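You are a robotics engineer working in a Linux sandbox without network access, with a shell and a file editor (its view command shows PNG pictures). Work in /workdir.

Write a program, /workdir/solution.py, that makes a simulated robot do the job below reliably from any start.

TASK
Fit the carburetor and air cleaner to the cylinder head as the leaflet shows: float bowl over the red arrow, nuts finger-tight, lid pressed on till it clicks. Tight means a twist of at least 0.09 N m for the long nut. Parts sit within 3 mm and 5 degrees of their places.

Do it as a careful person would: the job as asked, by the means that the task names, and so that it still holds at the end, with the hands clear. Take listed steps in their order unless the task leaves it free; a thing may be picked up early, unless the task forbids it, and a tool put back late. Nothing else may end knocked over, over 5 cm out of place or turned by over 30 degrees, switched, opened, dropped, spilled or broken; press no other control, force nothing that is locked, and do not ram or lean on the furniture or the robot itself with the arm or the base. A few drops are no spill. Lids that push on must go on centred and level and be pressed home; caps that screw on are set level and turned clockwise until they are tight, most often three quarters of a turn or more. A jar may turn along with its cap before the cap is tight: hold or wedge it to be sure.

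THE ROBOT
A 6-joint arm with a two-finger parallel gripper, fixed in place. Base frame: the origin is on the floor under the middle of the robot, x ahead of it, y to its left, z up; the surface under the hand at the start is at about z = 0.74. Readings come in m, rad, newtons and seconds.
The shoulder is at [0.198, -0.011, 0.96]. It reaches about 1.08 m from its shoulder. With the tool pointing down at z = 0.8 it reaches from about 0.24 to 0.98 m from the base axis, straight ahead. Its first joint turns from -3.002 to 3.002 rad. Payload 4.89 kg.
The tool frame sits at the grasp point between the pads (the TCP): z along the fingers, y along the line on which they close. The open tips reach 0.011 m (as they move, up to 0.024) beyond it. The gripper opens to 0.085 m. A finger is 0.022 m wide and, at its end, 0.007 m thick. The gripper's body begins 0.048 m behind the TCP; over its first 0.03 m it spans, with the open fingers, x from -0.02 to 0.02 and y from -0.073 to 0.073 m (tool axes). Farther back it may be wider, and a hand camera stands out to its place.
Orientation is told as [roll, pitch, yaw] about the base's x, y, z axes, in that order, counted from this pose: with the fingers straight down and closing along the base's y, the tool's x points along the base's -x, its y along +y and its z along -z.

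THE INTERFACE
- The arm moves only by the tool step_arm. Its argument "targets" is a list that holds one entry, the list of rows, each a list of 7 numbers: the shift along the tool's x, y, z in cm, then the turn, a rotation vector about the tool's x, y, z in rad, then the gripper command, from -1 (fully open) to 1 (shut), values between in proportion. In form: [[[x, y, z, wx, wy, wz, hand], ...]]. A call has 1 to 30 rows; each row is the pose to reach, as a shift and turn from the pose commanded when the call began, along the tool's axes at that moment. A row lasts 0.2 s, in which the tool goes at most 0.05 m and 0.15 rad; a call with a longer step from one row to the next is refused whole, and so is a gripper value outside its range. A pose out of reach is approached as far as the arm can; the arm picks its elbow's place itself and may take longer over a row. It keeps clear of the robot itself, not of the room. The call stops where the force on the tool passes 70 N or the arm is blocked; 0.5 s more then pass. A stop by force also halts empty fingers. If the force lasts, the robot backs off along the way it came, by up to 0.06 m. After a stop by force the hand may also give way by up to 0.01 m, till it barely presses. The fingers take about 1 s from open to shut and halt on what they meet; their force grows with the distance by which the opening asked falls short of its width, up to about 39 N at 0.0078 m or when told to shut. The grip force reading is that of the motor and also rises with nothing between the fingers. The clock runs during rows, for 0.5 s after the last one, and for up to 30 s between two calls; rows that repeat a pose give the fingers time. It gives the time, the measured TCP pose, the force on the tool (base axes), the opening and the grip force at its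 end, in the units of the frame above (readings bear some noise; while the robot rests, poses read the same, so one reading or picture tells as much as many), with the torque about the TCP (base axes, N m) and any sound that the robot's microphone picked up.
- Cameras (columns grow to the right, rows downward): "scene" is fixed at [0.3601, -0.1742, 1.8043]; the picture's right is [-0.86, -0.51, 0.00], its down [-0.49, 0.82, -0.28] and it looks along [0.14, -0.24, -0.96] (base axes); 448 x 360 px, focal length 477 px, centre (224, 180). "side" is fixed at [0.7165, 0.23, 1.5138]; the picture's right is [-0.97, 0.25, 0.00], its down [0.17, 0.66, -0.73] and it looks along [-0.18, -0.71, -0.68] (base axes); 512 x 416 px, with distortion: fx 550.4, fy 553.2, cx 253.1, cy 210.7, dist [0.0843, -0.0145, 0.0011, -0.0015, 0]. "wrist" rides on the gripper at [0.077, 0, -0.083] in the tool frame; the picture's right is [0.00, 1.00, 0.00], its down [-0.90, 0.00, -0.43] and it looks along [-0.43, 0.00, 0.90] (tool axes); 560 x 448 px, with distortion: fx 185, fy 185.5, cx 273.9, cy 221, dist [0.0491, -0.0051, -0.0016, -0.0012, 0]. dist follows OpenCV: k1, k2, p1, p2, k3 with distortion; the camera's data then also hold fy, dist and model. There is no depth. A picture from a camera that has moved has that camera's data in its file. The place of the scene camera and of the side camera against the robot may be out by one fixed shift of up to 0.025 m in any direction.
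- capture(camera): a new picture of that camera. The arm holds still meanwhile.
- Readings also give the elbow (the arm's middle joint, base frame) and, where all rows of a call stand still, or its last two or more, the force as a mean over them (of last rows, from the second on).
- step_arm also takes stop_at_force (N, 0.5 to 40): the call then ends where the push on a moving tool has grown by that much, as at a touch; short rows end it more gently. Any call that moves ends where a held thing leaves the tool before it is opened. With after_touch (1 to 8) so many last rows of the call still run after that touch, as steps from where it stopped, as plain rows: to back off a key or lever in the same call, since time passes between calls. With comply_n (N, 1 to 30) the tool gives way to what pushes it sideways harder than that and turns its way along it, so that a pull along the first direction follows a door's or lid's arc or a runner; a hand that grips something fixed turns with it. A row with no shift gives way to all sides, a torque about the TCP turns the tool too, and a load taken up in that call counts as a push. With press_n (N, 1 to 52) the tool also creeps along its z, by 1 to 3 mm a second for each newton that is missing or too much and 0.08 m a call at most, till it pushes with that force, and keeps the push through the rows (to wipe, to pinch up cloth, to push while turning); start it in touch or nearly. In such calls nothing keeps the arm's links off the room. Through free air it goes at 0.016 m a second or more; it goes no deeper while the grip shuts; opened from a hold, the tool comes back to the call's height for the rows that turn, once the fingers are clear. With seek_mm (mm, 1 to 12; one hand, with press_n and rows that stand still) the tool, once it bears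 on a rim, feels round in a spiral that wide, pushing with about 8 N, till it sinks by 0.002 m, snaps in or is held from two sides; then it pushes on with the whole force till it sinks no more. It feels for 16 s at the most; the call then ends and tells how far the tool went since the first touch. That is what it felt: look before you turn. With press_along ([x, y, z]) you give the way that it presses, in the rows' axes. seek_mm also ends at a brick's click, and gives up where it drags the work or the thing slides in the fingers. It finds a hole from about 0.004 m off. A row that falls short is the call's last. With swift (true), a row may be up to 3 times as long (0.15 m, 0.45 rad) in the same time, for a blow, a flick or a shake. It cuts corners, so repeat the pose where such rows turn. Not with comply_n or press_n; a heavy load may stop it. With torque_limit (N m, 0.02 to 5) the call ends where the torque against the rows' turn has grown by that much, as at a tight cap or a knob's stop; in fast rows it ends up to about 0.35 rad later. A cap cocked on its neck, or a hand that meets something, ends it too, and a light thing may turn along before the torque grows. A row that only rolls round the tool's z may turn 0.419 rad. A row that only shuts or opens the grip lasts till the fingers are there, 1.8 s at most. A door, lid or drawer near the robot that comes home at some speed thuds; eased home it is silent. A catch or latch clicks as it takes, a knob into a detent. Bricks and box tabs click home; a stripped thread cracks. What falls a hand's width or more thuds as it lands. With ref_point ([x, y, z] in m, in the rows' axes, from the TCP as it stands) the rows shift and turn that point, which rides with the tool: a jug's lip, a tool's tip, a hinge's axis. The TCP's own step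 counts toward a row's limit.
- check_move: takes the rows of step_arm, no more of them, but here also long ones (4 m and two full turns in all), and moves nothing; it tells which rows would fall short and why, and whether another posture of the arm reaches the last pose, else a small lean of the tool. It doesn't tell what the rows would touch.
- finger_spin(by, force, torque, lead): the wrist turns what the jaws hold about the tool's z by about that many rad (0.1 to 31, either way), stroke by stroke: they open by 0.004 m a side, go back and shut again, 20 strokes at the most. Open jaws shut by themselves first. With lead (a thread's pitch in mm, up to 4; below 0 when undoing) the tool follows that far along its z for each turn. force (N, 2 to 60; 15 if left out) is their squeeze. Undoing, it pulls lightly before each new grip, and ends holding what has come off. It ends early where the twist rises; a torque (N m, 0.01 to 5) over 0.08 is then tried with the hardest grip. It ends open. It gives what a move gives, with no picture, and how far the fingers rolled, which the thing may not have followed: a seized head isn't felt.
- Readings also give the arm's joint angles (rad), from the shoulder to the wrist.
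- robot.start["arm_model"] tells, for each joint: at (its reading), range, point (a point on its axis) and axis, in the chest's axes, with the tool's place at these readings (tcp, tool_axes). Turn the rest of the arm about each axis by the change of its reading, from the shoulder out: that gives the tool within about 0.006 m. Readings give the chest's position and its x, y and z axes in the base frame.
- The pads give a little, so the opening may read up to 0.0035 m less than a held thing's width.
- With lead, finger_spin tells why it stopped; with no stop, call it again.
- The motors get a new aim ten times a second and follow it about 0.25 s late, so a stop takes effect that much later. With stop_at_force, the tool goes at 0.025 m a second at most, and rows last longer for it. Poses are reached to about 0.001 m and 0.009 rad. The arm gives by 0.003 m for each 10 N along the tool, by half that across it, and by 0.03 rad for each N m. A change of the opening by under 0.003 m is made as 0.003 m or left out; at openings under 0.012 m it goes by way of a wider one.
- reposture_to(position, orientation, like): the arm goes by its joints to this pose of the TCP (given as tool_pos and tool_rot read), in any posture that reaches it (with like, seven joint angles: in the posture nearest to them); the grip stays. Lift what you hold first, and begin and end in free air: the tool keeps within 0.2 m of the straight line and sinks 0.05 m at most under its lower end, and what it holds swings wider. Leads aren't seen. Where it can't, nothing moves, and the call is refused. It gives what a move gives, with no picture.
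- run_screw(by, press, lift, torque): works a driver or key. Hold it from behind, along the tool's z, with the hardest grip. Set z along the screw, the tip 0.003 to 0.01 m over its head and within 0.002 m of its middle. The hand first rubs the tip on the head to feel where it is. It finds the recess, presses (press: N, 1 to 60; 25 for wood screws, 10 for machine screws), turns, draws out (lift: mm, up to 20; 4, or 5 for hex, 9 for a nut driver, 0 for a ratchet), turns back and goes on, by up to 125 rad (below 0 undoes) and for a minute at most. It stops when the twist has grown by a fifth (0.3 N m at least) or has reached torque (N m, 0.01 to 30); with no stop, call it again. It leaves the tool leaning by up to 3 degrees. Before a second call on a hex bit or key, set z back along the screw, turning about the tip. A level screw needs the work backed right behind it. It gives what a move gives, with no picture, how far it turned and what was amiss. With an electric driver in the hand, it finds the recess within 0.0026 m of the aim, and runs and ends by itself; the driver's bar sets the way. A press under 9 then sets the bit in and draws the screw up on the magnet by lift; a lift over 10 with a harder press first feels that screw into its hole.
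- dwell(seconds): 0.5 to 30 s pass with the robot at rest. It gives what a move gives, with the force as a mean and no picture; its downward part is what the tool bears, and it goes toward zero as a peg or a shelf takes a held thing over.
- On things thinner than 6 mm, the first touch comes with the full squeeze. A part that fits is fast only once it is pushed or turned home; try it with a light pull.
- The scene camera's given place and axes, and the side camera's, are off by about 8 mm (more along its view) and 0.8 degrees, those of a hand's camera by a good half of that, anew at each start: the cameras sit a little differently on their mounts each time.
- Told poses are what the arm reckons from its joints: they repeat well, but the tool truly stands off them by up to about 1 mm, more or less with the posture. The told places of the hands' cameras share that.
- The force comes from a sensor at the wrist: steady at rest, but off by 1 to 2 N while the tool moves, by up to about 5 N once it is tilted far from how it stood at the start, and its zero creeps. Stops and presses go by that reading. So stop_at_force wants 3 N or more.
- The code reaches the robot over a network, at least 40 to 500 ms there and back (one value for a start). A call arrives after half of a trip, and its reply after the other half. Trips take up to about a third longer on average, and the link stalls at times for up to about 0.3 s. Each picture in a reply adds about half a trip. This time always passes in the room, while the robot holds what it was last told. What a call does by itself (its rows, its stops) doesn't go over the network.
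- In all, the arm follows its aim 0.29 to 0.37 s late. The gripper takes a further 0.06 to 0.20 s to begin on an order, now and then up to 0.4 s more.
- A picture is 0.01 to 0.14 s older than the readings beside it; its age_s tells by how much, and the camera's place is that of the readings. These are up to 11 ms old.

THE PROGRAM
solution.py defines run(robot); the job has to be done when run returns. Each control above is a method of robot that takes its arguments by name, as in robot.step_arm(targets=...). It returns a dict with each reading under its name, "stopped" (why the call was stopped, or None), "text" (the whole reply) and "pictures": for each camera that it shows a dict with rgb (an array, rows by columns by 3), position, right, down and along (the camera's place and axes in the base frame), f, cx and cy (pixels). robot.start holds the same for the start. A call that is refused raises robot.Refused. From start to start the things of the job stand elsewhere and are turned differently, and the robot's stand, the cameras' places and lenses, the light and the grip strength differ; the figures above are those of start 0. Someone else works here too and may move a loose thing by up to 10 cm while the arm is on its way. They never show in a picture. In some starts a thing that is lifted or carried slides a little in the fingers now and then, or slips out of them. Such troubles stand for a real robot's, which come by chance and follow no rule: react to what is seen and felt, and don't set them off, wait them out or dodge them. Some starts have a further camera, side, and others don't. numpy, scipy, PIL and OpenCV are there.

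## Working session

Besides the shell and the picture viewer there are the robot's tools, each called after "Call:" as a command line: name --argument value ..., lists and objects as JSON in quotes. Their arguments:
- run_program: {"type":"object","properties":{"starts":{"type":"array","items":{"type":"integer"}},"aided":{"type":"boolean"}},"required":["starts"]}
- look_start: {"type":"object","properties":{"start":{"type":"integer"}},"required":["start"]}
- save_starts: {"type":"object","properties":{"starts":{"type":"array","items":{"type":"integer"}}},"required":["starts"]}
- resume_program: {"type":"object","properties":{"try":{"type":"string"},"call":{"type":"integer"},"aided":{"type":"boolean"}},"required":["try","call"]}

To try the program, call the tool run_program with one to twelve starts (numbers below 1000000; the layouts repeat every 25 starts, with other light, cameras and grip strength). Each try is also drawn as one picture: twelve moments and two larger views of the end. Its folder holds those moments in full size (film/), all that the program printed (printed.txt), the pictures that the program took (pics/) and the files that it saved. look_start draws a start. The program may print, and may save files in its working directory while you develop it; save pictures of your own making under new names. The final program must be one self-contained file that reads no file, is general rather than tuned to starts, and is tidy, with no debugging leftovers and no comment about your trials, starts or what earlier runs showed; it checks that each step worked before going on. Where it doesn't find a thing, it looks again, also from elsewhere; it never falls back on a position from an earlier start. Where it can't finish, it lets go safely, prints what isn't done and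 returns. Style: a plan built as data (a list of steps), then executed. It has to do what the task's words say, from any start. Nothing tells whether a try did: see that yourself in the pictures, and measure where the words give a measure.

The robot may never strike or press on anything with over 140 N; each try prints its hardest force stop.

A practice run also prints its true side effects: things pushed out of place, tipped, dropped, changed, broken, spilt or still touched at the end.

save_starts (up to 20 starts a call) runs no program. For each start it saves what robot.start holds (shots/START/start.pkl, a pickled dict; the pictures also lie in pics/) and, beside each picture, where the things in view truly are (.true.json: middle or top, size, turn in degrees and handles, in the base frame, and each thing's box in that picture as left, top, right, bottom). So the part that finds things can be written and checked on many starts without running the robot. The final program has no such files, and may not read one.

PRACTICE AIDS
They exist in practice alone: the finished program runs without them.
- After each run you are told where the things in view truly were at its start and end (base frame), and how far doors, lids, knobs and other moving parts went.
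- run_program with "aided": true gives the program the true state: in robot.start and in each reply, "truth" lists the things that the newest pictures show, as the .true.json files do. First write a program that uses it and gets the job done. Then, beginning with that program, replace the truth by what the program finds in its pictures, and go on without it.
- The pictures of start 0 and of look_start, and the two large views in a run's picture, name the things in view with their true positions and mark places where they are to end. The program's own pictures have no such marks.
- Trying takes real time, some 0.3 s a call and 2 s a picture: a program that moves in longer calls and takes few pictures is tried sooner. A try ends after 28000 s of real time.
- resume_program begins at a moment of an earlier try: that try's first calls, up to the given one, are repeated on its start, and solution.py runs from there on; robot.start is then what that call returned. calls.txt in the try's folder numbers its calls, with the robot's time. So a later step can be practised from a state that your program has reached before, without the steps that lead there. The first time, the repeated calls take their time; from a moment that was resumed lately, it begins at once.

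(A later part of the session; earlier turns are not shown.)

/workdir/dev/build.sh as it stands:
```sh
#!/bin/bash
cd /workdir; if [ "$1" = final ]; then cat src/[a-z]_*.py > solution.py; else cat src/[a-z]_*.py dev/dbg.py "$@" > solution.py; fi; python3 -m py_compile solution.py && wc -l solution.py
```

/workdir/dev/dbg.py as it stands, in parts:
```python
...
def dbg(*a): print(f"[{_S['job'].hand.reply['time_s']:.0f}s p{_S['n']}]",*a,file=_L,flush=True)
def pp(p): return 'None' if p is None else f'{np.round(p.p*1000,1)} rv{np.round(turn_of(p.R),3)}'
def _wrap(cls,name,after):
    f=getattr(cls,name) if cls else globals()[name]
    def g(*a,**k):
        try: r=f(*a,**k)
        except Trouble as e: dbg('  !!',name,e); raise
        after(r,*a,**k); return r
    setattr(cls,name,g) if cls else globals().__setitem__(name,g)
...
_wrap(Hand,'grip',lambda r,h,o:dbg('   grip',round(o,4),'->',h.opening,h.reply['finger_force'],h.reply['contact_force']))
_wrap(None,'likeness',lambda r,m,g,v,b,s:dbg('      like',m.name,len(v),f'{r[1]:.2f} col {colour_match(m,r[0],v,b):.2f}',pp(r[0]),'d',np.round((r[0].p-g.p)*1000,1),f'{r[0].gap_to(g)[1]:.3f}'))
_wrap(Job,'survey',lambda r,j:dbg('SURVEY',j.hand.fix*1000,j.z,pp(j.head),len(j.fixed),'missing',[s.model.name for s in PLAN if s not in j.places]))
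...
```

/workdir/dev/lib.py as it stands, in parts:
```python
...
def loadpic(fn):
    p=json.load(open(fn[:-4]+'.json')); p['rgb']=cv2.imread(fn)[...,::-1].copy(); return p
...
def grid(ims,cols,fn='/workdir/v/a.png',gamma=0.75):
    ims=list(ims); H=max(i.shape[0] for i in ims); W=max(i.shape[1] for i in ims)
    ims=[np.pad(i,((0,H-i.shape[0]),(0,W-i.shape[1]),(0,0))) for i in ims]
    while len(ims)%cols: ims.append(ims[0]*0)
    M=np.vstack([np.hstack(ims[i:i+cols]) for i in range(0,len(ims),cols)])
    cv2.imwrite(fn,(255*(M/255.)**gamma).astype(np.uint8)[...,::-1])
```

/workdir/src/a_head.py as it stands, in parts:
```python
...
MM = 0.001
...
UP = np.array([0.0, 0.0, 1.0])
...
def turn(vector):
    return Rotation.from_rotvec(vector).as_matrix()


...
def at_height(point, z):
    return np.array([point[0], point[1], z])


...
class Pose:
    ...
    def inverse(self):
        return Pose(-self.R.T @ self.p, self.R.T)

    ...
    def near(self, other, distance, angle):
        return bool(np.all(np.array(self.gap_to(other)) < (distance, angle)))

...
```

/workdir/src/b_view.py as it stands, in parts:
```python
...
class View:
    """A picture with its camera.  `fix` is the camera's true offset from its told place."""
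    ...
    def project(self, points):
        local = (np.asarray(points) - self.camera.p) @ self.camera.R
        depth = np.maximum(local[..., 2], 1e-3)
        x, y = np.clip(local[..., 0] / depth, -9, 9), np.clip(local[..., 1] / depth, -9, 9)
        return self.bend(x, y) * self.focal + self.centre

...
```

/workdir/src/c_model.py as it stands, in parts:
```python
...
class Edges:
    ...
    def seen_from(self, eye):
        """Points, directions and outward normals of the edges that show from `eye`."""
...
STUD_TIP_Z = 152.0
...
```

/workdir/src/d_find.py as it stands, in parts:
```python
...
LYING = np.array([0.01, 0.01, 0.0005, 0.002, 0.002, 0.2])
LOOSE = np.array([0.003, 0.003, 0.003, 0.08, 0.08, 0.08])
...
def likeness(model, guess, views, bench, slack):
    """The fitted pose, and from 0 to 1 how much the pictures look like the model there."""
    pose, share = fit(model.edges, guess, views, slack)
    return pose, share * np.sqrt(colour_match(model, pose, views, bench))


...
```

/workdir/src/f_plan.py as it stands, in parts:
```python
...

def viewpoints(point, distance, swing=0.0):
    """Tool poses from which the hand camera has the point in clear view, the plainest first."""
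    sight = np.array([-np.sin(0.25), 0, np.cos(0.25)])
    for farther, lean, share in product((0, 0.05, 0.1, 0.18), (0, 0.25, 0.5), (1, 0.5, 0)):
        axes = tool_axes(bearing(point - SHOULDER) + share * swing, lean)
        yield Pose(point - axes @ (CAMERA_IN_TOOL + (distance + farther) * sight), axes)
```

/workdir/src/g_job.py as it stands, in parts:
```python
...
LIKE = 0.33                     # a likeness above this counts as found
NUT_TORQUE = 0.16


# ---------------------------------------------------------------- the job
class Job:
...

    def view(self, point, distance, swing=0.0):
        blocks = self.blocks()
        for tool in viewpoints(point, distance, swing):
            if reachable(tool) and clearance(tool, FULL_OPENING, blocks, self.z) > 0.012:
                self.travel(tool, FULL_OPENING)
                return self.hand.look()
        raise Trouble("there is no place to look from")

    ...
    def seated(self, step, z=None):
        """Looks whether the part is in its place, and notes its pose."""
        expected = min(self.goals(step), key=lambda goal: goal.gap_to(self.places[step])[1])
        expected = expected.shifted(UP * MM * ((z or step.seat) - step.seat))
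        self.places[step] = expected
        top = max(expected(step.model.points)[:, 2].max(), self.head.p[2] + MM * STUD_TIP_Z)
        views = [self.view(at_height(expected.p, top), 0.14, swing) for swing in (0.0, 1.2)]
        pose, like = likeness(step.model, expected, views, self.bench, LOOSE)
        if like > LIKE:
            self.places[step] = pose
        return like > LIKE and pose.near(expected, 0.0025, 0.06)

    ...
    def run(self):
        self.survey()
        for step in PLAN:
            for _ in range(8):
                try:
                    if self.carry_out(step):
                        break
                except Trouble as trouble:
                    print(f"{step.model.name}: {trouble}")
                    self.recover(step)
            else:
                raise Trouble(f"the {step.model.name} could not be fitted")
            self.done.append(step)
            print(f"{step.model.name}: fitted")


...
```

```bash
cd /workdir && head -90 runs/017_start16/dbg.txt | cut -c1-200
```

```text
[33s p9]       like cylinder head 9 0.80 col 0.90 [567.5 399.6 739.7] rv[ 0.002 -0.    -1.572] d [ 0.5  0.2 -0.4] 0.002
[33s p9]       like cylinder head 9 0.17 col 0.22 [536.9 399.9 739.4] rv[-0.    -0.002 -1.574] d [ 0.4  0.2 -0.8] 0.031
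[33s p9]       like cylinder head 9 0.11 col 0.12 [611.6 399.8 739.8] rv[ 0.001 -0.001 -1.567] d [ 0.6 -0.5 -0.3] 0.028
[33s p9]       like cylinder head 9 0.13 col 0.15 [489.1 400.7 740.1] rv[-0.001 -0.     1.548] d [ 0.3 -0.5 -0. ] 0.011
[33s p9]       like port gasket 9 0.46 col 0.97 [616.5 567.4 740.3] rv[-0.     0.     1.719] d [1.  0.7 0.2] 0.011
[33s p9]       like port gasket 9 0.23 col 0.74 [884.7 -37.3 740.4] rv[0.    0.    1.186] d [-0.4 -0.3  0.3] 0.060
[33s p9]       like port gasket 9 0.22 col 0.71 [897.5 -18.4 740.2] rv[0.    0.    0.615] d [-1.1 -1.4  0.1] 0.070
[33s p9]       like port gasket 9 0.22 col 0.21 [522.5 249.5 741.8] rv[-0.    -0.     2.278] d [-0.2  0.8  1.6] 0.012
[33s p9]       like port gasket 9 0.88 col 1.00 [606.8 557.9 753.9] rv[-0.     0.     1.708] d [ 0.6 -0.9 -0.2] 0.001
[33s p9]       like port gasket 9 0.28 col 0.48 [604.7 537.7 753.8] rv[-0.     0.     1.474] d [-0.6  0.6 -0.3] 0.001
[33s p9]       like port gasket 9 0.24 col 0.38 [603.1 577.6 754.1] rv[-0.     0.     1.813] d [ 1.1  0.4 -0. ] 0.011
[33s p9]       like port gasket 9 0.06 col 0.01 [671.4 566.7 754.1] rv[0.    0.    1.693] d [ 0.4 -0.8  0. ] 0.015
[33s p9]       like insulator block 9 0.79 col 1.00 [465.3 525.  739.5] rv[-0.    -0.    -0.425] d [-0.1  0.1 -0.6] 0.003
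[33s p9]       like insulator block 9 0.58 col 0.79 [465.1 524.9 739.6] rv[-0.     0.     2.722] d [-0.3 -0.  -0.5] 0.003
[33s p9]       like insulator block 9 0.34 col 0.29 [671.4 566.9 740.9] rv[ 0.001  0.    -1.442] d [ 0.4 -0.6  0.8] 0.053
[33s p9]       like insulator block 9 0.36 col 0.39 [737.3 577.9 741.6] rv[ 0.    -0.    -1.462] d [-2.  -0.6  1.5] 0.073
[33s p9]       like carburetor gasket 9 0.50 col 0.99 [679.4 578.  740.2] rv[ 0.   -0.    1.71] d [0.2 0.8 0.1] 0.002
[33s p9]       like carburetor gasket 9 0.24 col 0.20 [465.3 526.1 740.4] rv[0.    0.    2.714] d [-1.8  0.1  0.2] 0.076
[33s p9]       like carburetor gasket 9 0.09 col 0.12 [ 740.3 -219.2  740.1] rv[ 0.     0.    -2.729] d [-1.4 -1.9  0. ] 0.016
[33s p9]       like carburetor gasket 9 0.10 col 0.12 [ 731.6 -213.5  740.2] rv[-0.    -0.    -3.015] d [ 0.3 -1.7  0. ] 0.048
[33s p9]       like carburetor gasket 9 0.85 col 0.99 [671.4 566.7 754.1] rv[0.    0.    1.693] d [ 0.4 -0.8  0. ] 0.015
[33s p9]       like carburetor gasket 9 0.28 col 0.23 [464.9 524.2 753.1] rv[-0.     0.     2.727] d [ 1.2  0.4 -1.1] 0.028
[33s p9]       like carburetor gasket 9 0.14 col 0.27 [510.2 402.  754.4] rv[ 0.    -0.     2.071] d [ 0.1 -2.7  0.2] 0.014
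[33s p9]       like carburetor gasket 9 0.15 col 0.04 [737.1 577.4 754.5] rv[-0.     0.     1.717] d [-0.4 -0.   0.4] 0.009
[33s p9]       like carburetor 9 0.90 col 0.97 [492.3 703.3 739.8] rv[-0.    -0.     0.642] d [-0.8  0.3 -0.3] 0.023
[33s p9]       like carburetor 9 0.49 col 0.32 [492.3 703.3 739.8] rv[ 0.  -0.  -2.5] d [-0.8  0.3 -0.3] 0.024
[33s p9]       like carburetor 9 0.40 col 0.73 [477.8 691.9 739.8] rv[-0.    -0.     0.822] d [ 0.8  1.  -0.3] 0.036
[33s p9]       like carburetor 9 0.29 col 0.49 [508.4 712.9 740.2] rv[0.    0.    0.538] d [ 0.9 -1.2  0. ] 0.006
[33s p9]       like spacer plate 9 0.55 col 0.98 [746.8 587.4 740.1] rv[ 0.    -0.     1.712] d [1.1 0.3 0. ] 0.041
[33s p9]       like spacer plate 9 0.31 col 0.61 [522.1 721.6 740.1] rv[-0.     0.     0.727] d [ 0.9 -0.8 -0. ] 0.059
[33s p9]       like spacer plate 9 0.16 col 0.29 [ 739.6 -212.9  740.1] rv[-0.    -0.    -2.624] d [-0.  1.  0.] 0.094
[33s p9]       like spacer plate 9 0.14 col 0.09 [468.2 527.7 739.7] rv[-0.    -0.     2.706] d [ 0.5 -1.  -0.4] 0.014
[33s p9]       like spacer plate 9 0.73 col 0.99 [735.9 575.4 753.9] rv[-0.     0.     1.697] d [ 1.8  0.  -0.3] 0.056
[33s p9]       like spacer plate 9 0.26 col 0.34 [514.8 716.4 754.2] rv[ 0.    -0.     0.698] d [-0.6 -0.1  0.1] 0.033
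[33s p9]       like spacer plate 9 0.13 col 0.22 [829.5 201.8 754.2] rv[ 0.    -0.     1.557] d [-0.4  0.9  0. ] 0.046
[33s p9]       like spacer plate 9 0.17 col 0.10 [465.1 524.3 753. ] rv[-0.    -0.     2.718] d [ 1.4  0.4 -1.1] 0.001
[33s p9]       like air cleaner base 9 0.71 col 1.00 [522.4 249.5 739.8] rv[0.    0.    2.276] d [ 0.7 -0.8 -0.3] 0.032
[33s p9]       like air cleaner base 9 0.42 col 1.00 [513.  260.3 739.9] rv[-0.     0.     2.274] d [ 1.4 -2.7 -0.2] 0.022
[33s p9]       like air cleaner base 9 0.09 col 0.17 [730.4  28.8 740.5] rv[-0.     0.    -3.078] d [ 0.7 -1.5  0.3] 0.016
[33s p9]       like air cleaner base 9 0.04 col 0.02 [ 708.2 -208.8  740.2] rv[ 0.    -0.     3.137] d [-0.5  0.4  0.1] 0.002
[33s p9]       like pleated filter 9 0.89 col 1.00 [748.7 323.3 740. ] rv[-0.    -0.001  2.089] d [ 0.6 -1.  -0.1] 0.036
[33s p9]       like pleated filter 9 0.11 col 0.08 [ 694.1 -203.8  740.1] rv[ 0.    -0.    -3.141] d [-1.5 -0.7 -0. ] 0.021
[33s p9]       like pleated filter 9 0.06 col 0.06 [584.4 -75.5 740. ] rv[-0.     0.     0.834] d [ 1.4 -0.6 -0.1] 0.024
[33s p9]       like pleated filter 9 0.09 col 0.08 [ 871.6 -209.6  740.1] rv[-0.     0.     3.065] d [ 1.3  0.  -0. ] 0.008
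[33s p9]       like foam pad 9 0.83 col 1.00 [580.4 -81.7 740.2] rv[ 0.   -0.    0.82] d [ 0.4 -0.3  0.1] 0.020
[33s p9]       like foam pad 9 0.11 col 0.06 [ 771.1 -216.2  739.9] rv[ 0.    -0.     3.125] d [-0.1 -0.4 -0.2] 0.016
[33s p9]       like foam pad 9 0.08 col 0.05 [ 711.  -212.3  740. ] rv[-0.     0.     3.083] d [ 0.2  0.3 -0.1] 0.026
[33s p9]       like foam pad 9 0.10 col 0.06 [ 850.9 -217.5  740. ] rv[-0.     0.     3.137] d [-1.2  0.7 -0.1] 0.028
[33s p9]       like air cleaner lid 9 0.81 col 0.99 [730.6  28.8 740.4] rv[ 0.001 -0.001 -3.077] d [-0.2  0.2  0.3] 0.017
[33s p9]       like air cleaner lid 9 0.18 col 0.33 [828.8 170.7 740.3] rv[0.    0.    1.548] d [ 1.9 -0.3  0.2] 0.011
[33s p9]       like air cleaner lid 9 0.01 col 0.00 [726.6 313.4 740. ] rv[0.   0.   2.09] d [ 0.  -0.2 -0.1] 0.003
[33s p9]       like air cleaner lid 9 0.05 col 0.03 [ 843.1 -193.5  740.1] rv[0.    0.    3.092] d [-1.7  1.1  0. ] 0.012
[71s p12]       like cylinder head 3 0.77 col 0.84 [567.1 399.6 740. ] rv[ 0.003  0.001 -1.572] d [-0.4 -0.   0.2] 0.001
[71s p12] SURVEY [-1.426 -2.454  2.966 -2.483 -7.988 -6.895] 0.7401113359878018 [567.1 399.6 740. ] rv[ 0.003  0.001 -1.572] 9 missing []
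[75s p13]       like port gasket 1 0.27 col 0.95 [606.3 562.4 740.2] rv[ 0.    -0.     1.643] d [-1.5  1.5  0.1] 0.044
[75s p13]       like port gasket 1 0.16 col 0.47 [605.7 540.9 740.1] rv[-0.     0.     1.384] d [-0.1  0.1 -0.1] 0.012
[75s p13]       like port gasket 1 0.14 col 0.46 [615.7 541.9 740.1] rv[-0.    -0.     2.009] d [0.8 0.  0. ] 0.031
[75s p13]       like port gasket 1 0.16 col 0.46 [600.6 578.3 740.1] rv[ 0.    -0.     2.002] d [-0.2 -0.5  0. ] 0.024
[75s p13]       like port gasket 1 0.96 col 1.00 [605.6 557.  754.4] rv[ 0.    -0.     1.708] d [-0.2  0.2  0.3] 0.020
[75s p13]       like port gasket 1 0.17 col 0.28 [624.1 580.2 754.1] rv[-0.   -0.    0.08] d [0.3 0.4 0. ] 0.022
[75s p13]       like port gasket 1 0.05 col 0.00 [670.3 565.9 754.2] rv[ 0.    -0.     1.705] d [0.5 0.  0.1] 0.017
[75s p13]       like port gasket 1 0.14 col 0.27 [623.  585.5 754.1] rv[0.    0.    0.332] d [ 0.1 -0.4 -0. ] 0.017
[75s p13]   choose port gasket [605.6 557.  754.4] rv[ 0.    -0.     1.708] (True, np.float64(0.01), np.float64(0.0614), 'lean', 0.0)
[81s p14]       like port gasket 1 0.92 col 0.95 [605.9 557.2 754.3] rv[ 0.    -0.     1.702] d [ 0.3  0.2 -0.1] 0.006
[89s p15]       like port gasket 1 0.75 col 0.88 [605.6 557.2 754.5] rv[ 0.    -0.     1.704] d [-0.3 -0.   0.2] 0.002
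[92s p15]    grip 0.0574 -> 0.0612 18.6 [-0.5, -0.3, 0.6]
[94s p16]       like port gasket 1 0.66 col 0.81 [606.1 556.4 798.9] rv[-0.003  0.002  1.706] d [ 0.4 -0.7 -0.2] 0.004
[94s p16]    hold [-0.1 -0.6 13.4] rv[2.229 2.209 0.011]
[102s p17]       like port gasket 1 0.76 col 0.90 [568.1 398.5 905.6] rv[0.012 0.001 1.572] d [-0.1 -0.4  0.4] 0.016
[102s p17]    hold [-0.1 -1.  13. ] rv[-2.235 -2.2    0.006]
[123s p17]    grip 0.0722 -> 0.072 0.1 [-0.1, -0.3, 0.6]
[123s p17]   let go port gasket [ -0.5   0.2 109.1] rv[-0.007 -0.001 -3.14 ]
[130s p19]       like port gasket 2 0.76 col 0.98 [566.6 400.  802.4] rv[-0.015 -0.012  1.587] d [-0.4  0.6 -1.6] 0.024
[130s p19]   SEATED port gasket [-0.6 -0.4 62.4] rv[ 0.006  0.025 -3.124]
[134s p20]       like insulator block 1 0.69 col 0.71 [464.8 524.8 740. ] rv[ 0.    -0.    -0.413] d [ 0.5 -0.2 -0.1] 0.010
[134s p20]       like insulator block 1 0.50 col 0.54 [464.8 524.8 739.9] rv[-0.     0.     2.731] d [ 0.5 -0.2 -0.2] 0.012
[134s p20]       like insulator block 1 0.21 col 0.71 [490.1 536.9 740.1] rv[ 0.    -0.    -1.838] d [-0.2  0.9 -0. ] 0.035
[134s p20]       like insulator block 1 0.19 col 0.75 [476.4 548.7 740.1] rv[-0.    -0.     2.482] d [ 0.1 -0.3 -0.1] 0.005
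[134s p20]   choose insulator block [464.8 524.8 740. ] rv[ 0.    -0.    -0.413] (True, np.float64(0.01), np.float64(0.0588), 'lean', 0.0)
[137s p21]       like insulator block 1 0.73 col 0.99 [464.8 524.9 740. ] rv[ 0.001 -0.    -0.418] d [0.  0.1 0. ] 0.005
[145s p22]       like insulator block 1 0.68 col 0.86 [464.7 524.9 740.1] rv[ 0.001 -0.    -0.418] d [-0.1 -0.   0. ] 0.001
[147s p22]    grip 0.0548 -> 0.0588 18.4 [-0.5, -0.2, 0.6]
[149s p23]       like insulator block 1 0.66 col 0.77 [466.  526.  784.3] rv[ 0.012 -0.007 -0.415] d [ 1.   0.3 -0.8] 0.013
[149s p23]    hold [-1.1 -0.8 24. ] rv[-2.209  2.224 -0.006]
[156s p24]       like insulator block 1 0.65 col 0.70 [567.5 400.4 904.4] rv[ 0.004  0.003 -1.572] d [0.5 0.4 0.6] 0.008
[156s p24]    hold [-1.5 -0.4 23.4] rv[-2.206  2.234 -0.006]
[179s p24]    grip 0.0698 -> 0.07 0.1 [-1.0, 0.1, 0.4]
[179s p24]   let go insulator block [-0.4  0.8 98.8] rv[ 0.003 -0.008  0.   ]
[186s p26]       like insulator block 2 0.70 col 0.90 [566.8 399.8 804.6] rv[ 0.021 -0.028 -1.568] d [-0.3  0.4 -0.8] 0.031
[186s p26]   SEATED insulator block [-0.4 -0.3 64.7] rv[ 0.03  -0.006  0.004]
```

```bash
cd /workdir && sed -n 91,130p runs/017_start16/dbg.txt | cut -c1-200; ls runs/017_start16/pics | head -5; cat > dev/rv.py <<'EOF'
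# helpers to look at a debug run
exec(open('/workdir/dev/lib.py').read())
class Run:
    def __init__(s,d):
        if not os.path.isdir(str(d)): d=glob.glob(f'/workdir/runs/{int(d):03d}_*')[0]
        s.d=d; s.D=pickle.load(open(d+'/dbg.pkl','rb')); s.files=[f for f in sorted(glob.glob(d+'/pics/*_wrist.png'))]
        s.files=s.files[len(s.files)-len(s.D['pics']):]
        s.fix,s.z,s.bench=s.D['fix'],s.D['z'],s.D['bench']; s.head=s.D['head'] and Pose(*s.D['head'])
    def view(s,n):
        p,R,o=s.D['pics'][n-1]; return View(loadpic(s.files[n-1]),s.fix,Pose(p,R),o)
def crop(v,centre,half=60,scale=4,things=()):
    c=v.project(np.array(centre)); x0,y0=int(c[0])-half,int(c[1])-half
    im=cv2.warpAffine(v.rgb,np.float32([[scale,0,-x0*scale+(scale-1)/2],[0,scale,-y0*scale+(scale-1)/2]]),(2*half*scale,2*half*scale),flags=cv2.INTER_CUBIC)
    for m,pose,col in things:
        pts=m.edges.seen_from(pose.inverse()(v.camera.p))[0]
        for u in v.project(pose(pts)):
            cv2.circle(im,(int((u[0]-x0+.5)*scale),int((u[1]-y0+.5)*scale)),1,col,-1)
    return im
def P(p,rv): return Pose(np.array(p)*MM,turn(rv))
EOF
cat > /tmp/a.py <<'EOF'
exec(open('/workdir/dev/rv.py').read())
r=Run(17)
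ims=[]
for n,z in ((18,.064),(19,.064),(25,.07),(26,.07),(32,.08),(33,.08)):
    v=r.view(n); ims.append(crop(v,r.head(UP*z),50,4))
grid(ims,3)
EOF
python3 /tmp/a.py
```

```text
[191s p27]       like carburetor gasket 1 0.25 col 0.97 [671.6 566.3 740.2] rv[-0.    -0.     1.752] d [-0.8 -0.4  0.1] 0.006
[191s p27]       like carburetor gasket 1 0.17 col 0.56 [673.2 587.5 740.1] rv[ 0.    -0.     1.575] d [-0.3  0.8  0. ] 0.004
[191s p27]       like carburetor gasket 1 0.17 col 0.52 [666.6 587.6 740.1] rv[ 0.    -0.     1.859] d [ 0.2 -0.1  0. ] 0.003
[191s p27]       like carburetor gasket 1 0.15 col 0.50 [670.4 549.9 740.1] rv[0.    0.    1.423] d [-0.1  0.2 -0. ] 0.031
[191s p27]       like carburetor gasket 1 0.93 col 1.00 [670.  566.2 754.5] rv[ 0.    -0.     1.705] d [-0.5  0.5  0.4] 0.018
[191s p27]       like carburetor gasket 1 0.10 col 0.28 [643.5 561.7 754.1] rv[-0.    -0.     0.114] d [ 0.1 -0.  -0. ] 0.002
[191s p27]       like carburetor gasket 1 0.16 col 0.30 [688.6 588.9 754.1] rv[ 0.    -0.     0.055] d [0.2 0.2 0. ] 0.003
[191s p27]       like carburetor gasket 1 0.10 col 0.02 [736.  575.8 754. ] rv[0.    0.    1.706] d [-0.4  0.1 -0.1] 0.019
[191s p27]   choose carburetor gasket [670.  566.2 754.5] rv[ 0.    -0.     1.705] (True, np.float64(0.01), np.float64(0.0614), 'lean', 0.0)
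[197s p28]       like carburetor gasket 1 0.87 col 0.93 [670.2 566.1 754.4] rv[ 0.    -0.     1.706] d [ 0.3 -0.1 -0.1] 0.001
[205s p29]       like carburetor gasket 1 0.68 col 0.78 [670.3 565.9 754.4] rv[ 0.    -0.     1.707] d [ 0.1 -0.2  0. ] 0.001
[208s p29]    grip 0.0574 -> 0.0612 18.2 [0.0, -0.2, 0.4]
[210s p30]       like carburetor gasket 1 0.60 col 0.70 [670.8 565.1 798.2] rv[-0.014  0.     1.7  ] d [ 0.5 -1.  -0.7] 0.014
[210s p30]    hold [-0.6 -0.9 14.3] rv[-2.215 -2.227 -0.019]
[215s p31]       like carburetor gasket 1 0.72 col 0.86 [566.4 400.1 906. ] rv[ 0.012 -0.005  1.582] d [-0.9  0.8  1.2] 0.016
[215s p31]    hold [ 0.3 -0.1 13.2] rv[-2.227 -2.211 -0.006]
[230s p31]     reply: stopped in row 10: the force on the tool changed by as much    [567.4 399.5 887.8] [-0.4, 0.2, 0.5] 0.0612
[239s p31]    grip 0.0722 -> 0.072 0.0 [-0.7, 0.0, 0.5]
[239s p31]   let go carburetor gasket [ -0.4   0.2 109.5] rv[-0.003 -0.003  3.135]
[247s p33]       like carburetor gasket 2 0.81 col 0.96 [567.1 399.8 818.5] rv[-0.049 -0.052  1.572] d [ 0.1  0.3 -0.9] 0.063
[247s p33]   NOT SEATED carburetor gasket [-0.3  0.1 78.6] rv[-0.     0.099 -3.136]
[254s p34]       like carburetor gasket 1 0.07 col 0.04 [574.  383.6 740.1] rv[ 0.    -0.     0.265] d [-1.  -0.2  0. ] 0.026
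[254s p34]       like carburetor gasket 1 0.06 col 0.04 [582.7 382.8 740.1] rv[-0.    -0.     0.326] d [-0.4 -0.9 -0. ] 0.036
[254s p34]       like carburetor gasket 1 0.09 col 0.04 [565.9 412.7 740.1] rv[-0.    0.    0.96] d [-0.1 -0.1 -0. ] 0.029
[254s p34]       like carburetor gasket 1 0.09 col 0.04 [563.9 426.6 740.1] rv[ 0.    -0.     0.835] d [-0.2 -0.2  0. ] 0.020
[254s p34]       like carburetor gasket 1 0.15 col 0.28 [627.2 459.3 754.2] rv[ 0.    -0.     1.441] d [1.1 5.5 0.1] 0.013
[254s p34]       like carburetor gasket 1 0.15 col 0.24 [624.1 469.1 754.1] rv[ 0.    -0.     1.397] d [1.1 3.4 0. ] 0.057
[254s p34]       like carburetor gasket 1 0.07 col 0.04 [567.  377.7 754.1] rv[-0.    -0.     0.254] d [-0.1 -0.1  0. ] 0.037
[254s p34]       like carburetor gasket 1 0.07 col 0.04 [573.8 378.1 754.1] rv[ 0.   -0.    0.34] d [-0.3  0.4  0. ] 0.049
[268s p37]       like carburetor gasket 3 0.15 col 0.45 [596.6 386.4 740.2] rv[ 0.   -0.    2.85] d [-0.5 -0.4  0.1] 0.000
[268s p37]       like carburetor gasket 3 0.07 col 0.02 [521.7 248.5 740.7] rv[-0.     0.     2.277] d [0.7 0.8 0.5] 0.008
[268s p37]       like carburetor gasket 3 0.10 col 0.09 [710.6 305.3 740.1] rv[0.    0.    1.659] d [ 1.5  0.6 -0. ] 0.030
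[268s p37]       like carburetor gasket 3 0.04 col 0.03 [503.8 258.4 740.2] rv[-0.    -0.     2.623] d [-0.2 -0.3  0.1] 0.005
[268s p37]       like carburetor gasket 3 0.11 col 0.25 [503.  416.6 754.2] rv[-0.     0.     1.993] d [-1.1 -0.1  0.1] 0.073
[268s p37]       like carburetor gasket 3 0.07 col 0.05 [613.8 551.  754.1] rv[-0.    -0.     0.125] d [-0.3  0.3 -0. ] 0.008
[268s p37]       like carburetor gasket 3 0.07 col 0.05 [594.4 546.5 754. ] rv[-0.    -0.     0.295] d [ 0.3 -0.2 -0.1] 0.004
[268s p37]       like carburetor gasket 3 0.08 col 0.06 [606.6 459.3 754.5] rv[ 0.    -0.     0.436] d [-0.5 -0.4  0.4] 0.028
[289s p43]       like carburetor gasket 6 0.08 col 0.06 [801.9 343.9 739.8] rv[0.    0.    1.747] d [ 1.4  1.8 -0.3] 0.077
[289s p43]       like carburetor gasket 6 0.07 col 0.05 [522.1 714.  740.2] rv[ 0.    -0.     0.869] d [0.2 0.6 0.1] 0.025
[289s p43]       like carburetor gasket 6 0.11 col 0.05 [750.3 580.2 740.1] rv[0.    0.    1.708] d [ 1.5 -1.7 -0.1] 0.000
000_scene.json
000_scene.png
000_side.json
000_side.png
000_wrist.json
```

View /workdir/v/a.png

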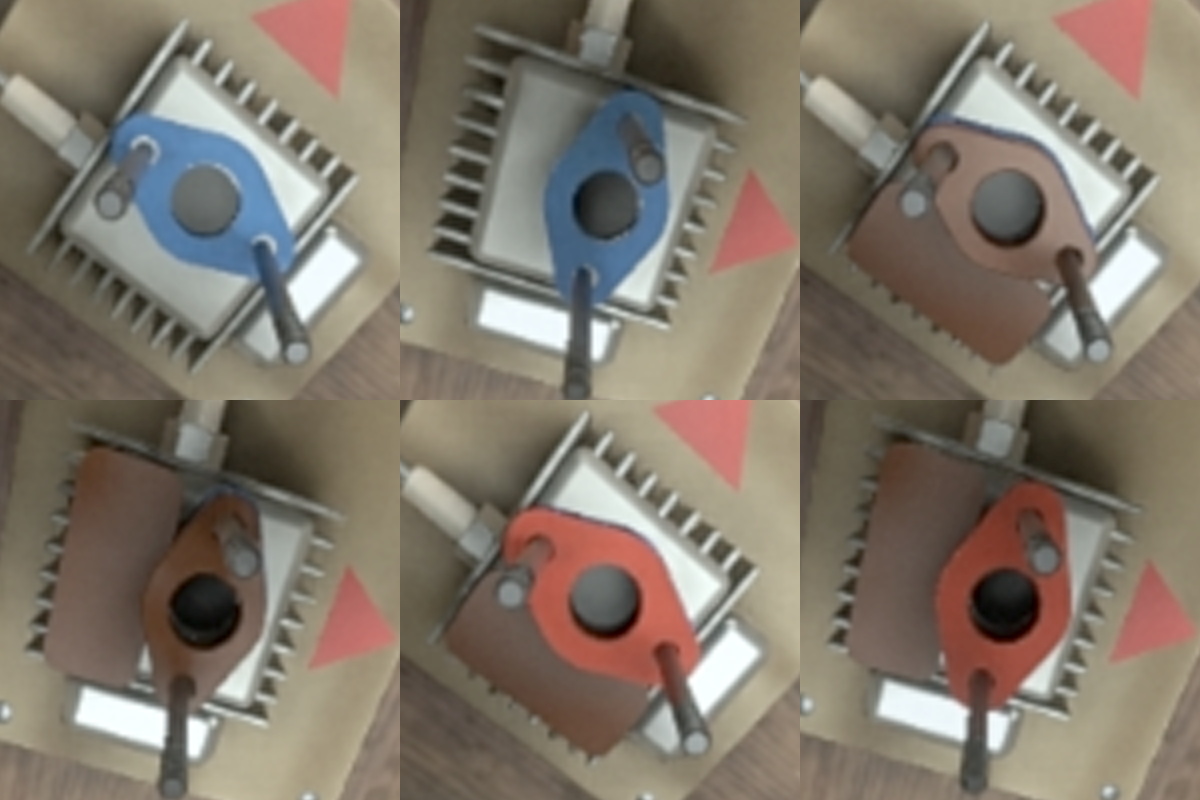

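```bash
cd /workdir && python3 - <<'EOF'
p='src/f_plan.py'; s=open(p).read()
s=s.replace('''def viewpoints(point, distance, swing=0.0):
    """Tool poses from which the hand camera has the point in clear view, the plainest first."""
    sight = np.array([-np.sin(0.25), 0, np.cos(0.25)])
    for farther, lean, share in product((0, 0.05, 0.1, 0.18), (0, 0.25, 0.5), (1, 0.5, 0)):
''','''def viewpoints(point, distance, swing, slant):
    """Tool poses from which the hand camera has the point in clear view, the nearest to the wish first."""
    sight = np.array([-np.sin(0.25), 0, np.cos(0.25)])
    leans = sorted((0, 0.2, 0.4, 0.6), key=lambda lean: abs(lean - slant))
    for farther, lean, share in product((0, 0.05, 0.1, 0.18), leans, (1, 0.5, 0)):
''')
open(p,'w').write(s)
p='src/g_job.py'; s=open(p).read()
s=s.replace("def view(self, point, distance, swing=0.0):","def view(self, point, distance, swing=0.0, slant=0.0):")
s=s.replace("viewpoints(point, distance, swing):","viewpoints(point, distance, swing, slant):")
s=s.replace("""        top = max(expected(step.model.points)[:, 2].max(), self.head.p[2] + MM * STUD_TIP_Z)
        views = [self.view(at_height(expected.p, top), 0.14, swing) for swing in (0.0, 1.2)]
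        pose, like = likeness(step.model, expected, views, self.bench, LOOSE)
""","""        top = at_height(expected.p, expected(step.model.points)[:, 2].max())
        views = [self.view(top, 0.15, swing, 0.4) for swing in (-0.9, 0.9)]
        pose, like = likeness(step.model, expected, views, self.bench, LOOSE / 3)
""")
s=s.replace("pose.near(expected, 0.0025, 0.06)","pose.near(expected, 0.003, 0.08)")
open(p,'w').write(s)
p='dev/dbg.py'; s=open(p).read()
s=s.replace("_wrap(None,'likeness',lambda r,m,g,v,b,s:dbg(","_wrap(None,'likeness',lambda r,m,g,v,b,s:_S.get('quiet') or dbg(")
s+='''_sp=Job.spot
def _spot(j,m,v,*a,**k):
    _S['quiet']=True; t=_t.process_time(); r=_sp(j,m,v,*a,**k); l=r and likeness(m,r,v,j.bench,LYING)[1]; _S['quiet']=False
    dbg('    spot',m.name,len(v),pp(r),l and round(l,2),f'cpu {_t.process_time()-t:.1f}'); return r
Job.spot=_spot
'''
open(p,'w').write(s)
p='src/g_job.py'; s=open(p).read()
s=s.replace("for _ in range(8):\n                try:","for _ in range(TRIES):\n                try:").replace("NUT_TORQUE = 0.16\n","NUT_TORQUE = 0.16\nTRIES = 3\n")
open(p,'w').write(s)
EOF
dev/build.sh
```

```text
1328 solution.py
```

Call:
run_program --starts '[16]'

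```text
start 16: the program ran to its end; ended at 1255 s after 528 calls; force stops 0; side effects: none; picture: runs/018_start16/film.png
truly, at the start (base frame, m): port gasket middle [0.604, 0.558, 0.755], turned -82.0 degrees; insulator block middle [0.468, 0.536, 0.747], turned -24.0 degrees; carburetor gasket middle [0.669, 0.567, 0.755], turned -82.0 degrees; carburetor middle [0.499, 0.695, 0.766], turned 37.0 degrees; spacer plate middle [0.733, 0.576, 0.756], turned -82.0 degrees; air cleaner base middle [0.52, 0.25, 0.746], turned 131.0 degrees; pleated filter middle [0.746, 0.324, 0.754], turned -60.0 degrees; foam pad middle [0.579, -0.081, 0.744], turned 47.0 degrees; long nut middle [0.549, 0.115, 0.747], turned -48.0 degrees; long nut middle [0.669, 0.279, 0.747], turned 44.0 degrees; air cleaner lid middle [0.729, 0.03, 0.761], turned 4.0 degrees; carburetor leaflet middle [0.909, 0.32, 0.873], turned -90.0 degrees; gasket stand middle [0.668, 0.567, 0.747], turned -82.0 degrees
truly, at the end (base frame, m): port gasket middle [0.565, 0.4, 0.805], turned -89.0 degrees; insulator block middle [0.577, 0.4, 0.812], turned -89.0 degrees; carburetor gasket middle [0.565, 0.4, 0.82], turned -90.0 degrees; carburetor middle [0.553, 0.397, 0.847], turned -90.0 degrees; spacer plate middle [0.566, 0.4, 0.875], turned -90.0 degrees; air cleaner base middle [0.565, 0.4, 0.883], turned 92.0 degrees; pleated filter middle [0.566, 0.4, 0.895], turned 92.0 degrees; foam pad middle [0.567, 0.404, 0.913], turned -87.0 degrees; long nut middle [0.565, 0.379, 0.89], turned 165.0 degrees; long nut middle [0.565, 0.422, 0.89], turned -177.0 degrees; air cleaner lid middle [0.565, 0.4, 0.902], turned -88.0 degrees; gasket stand middle [0.668, 0.567, 0.747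], turned -82.0 degrees; carburetor leaflet middle [0.909, 0.32, 0.873], turned -90.0 degrees
port gasket: fitted
insulator block: fitted
carburetor gasket: fitted
carburetor: fitted
spacer plate: fitted
air cleaner base: fitted
long nut: fitted
long nut: fitted
pleated filter: fitted
foam pad: fitted
air cleaner lid: fitted
```

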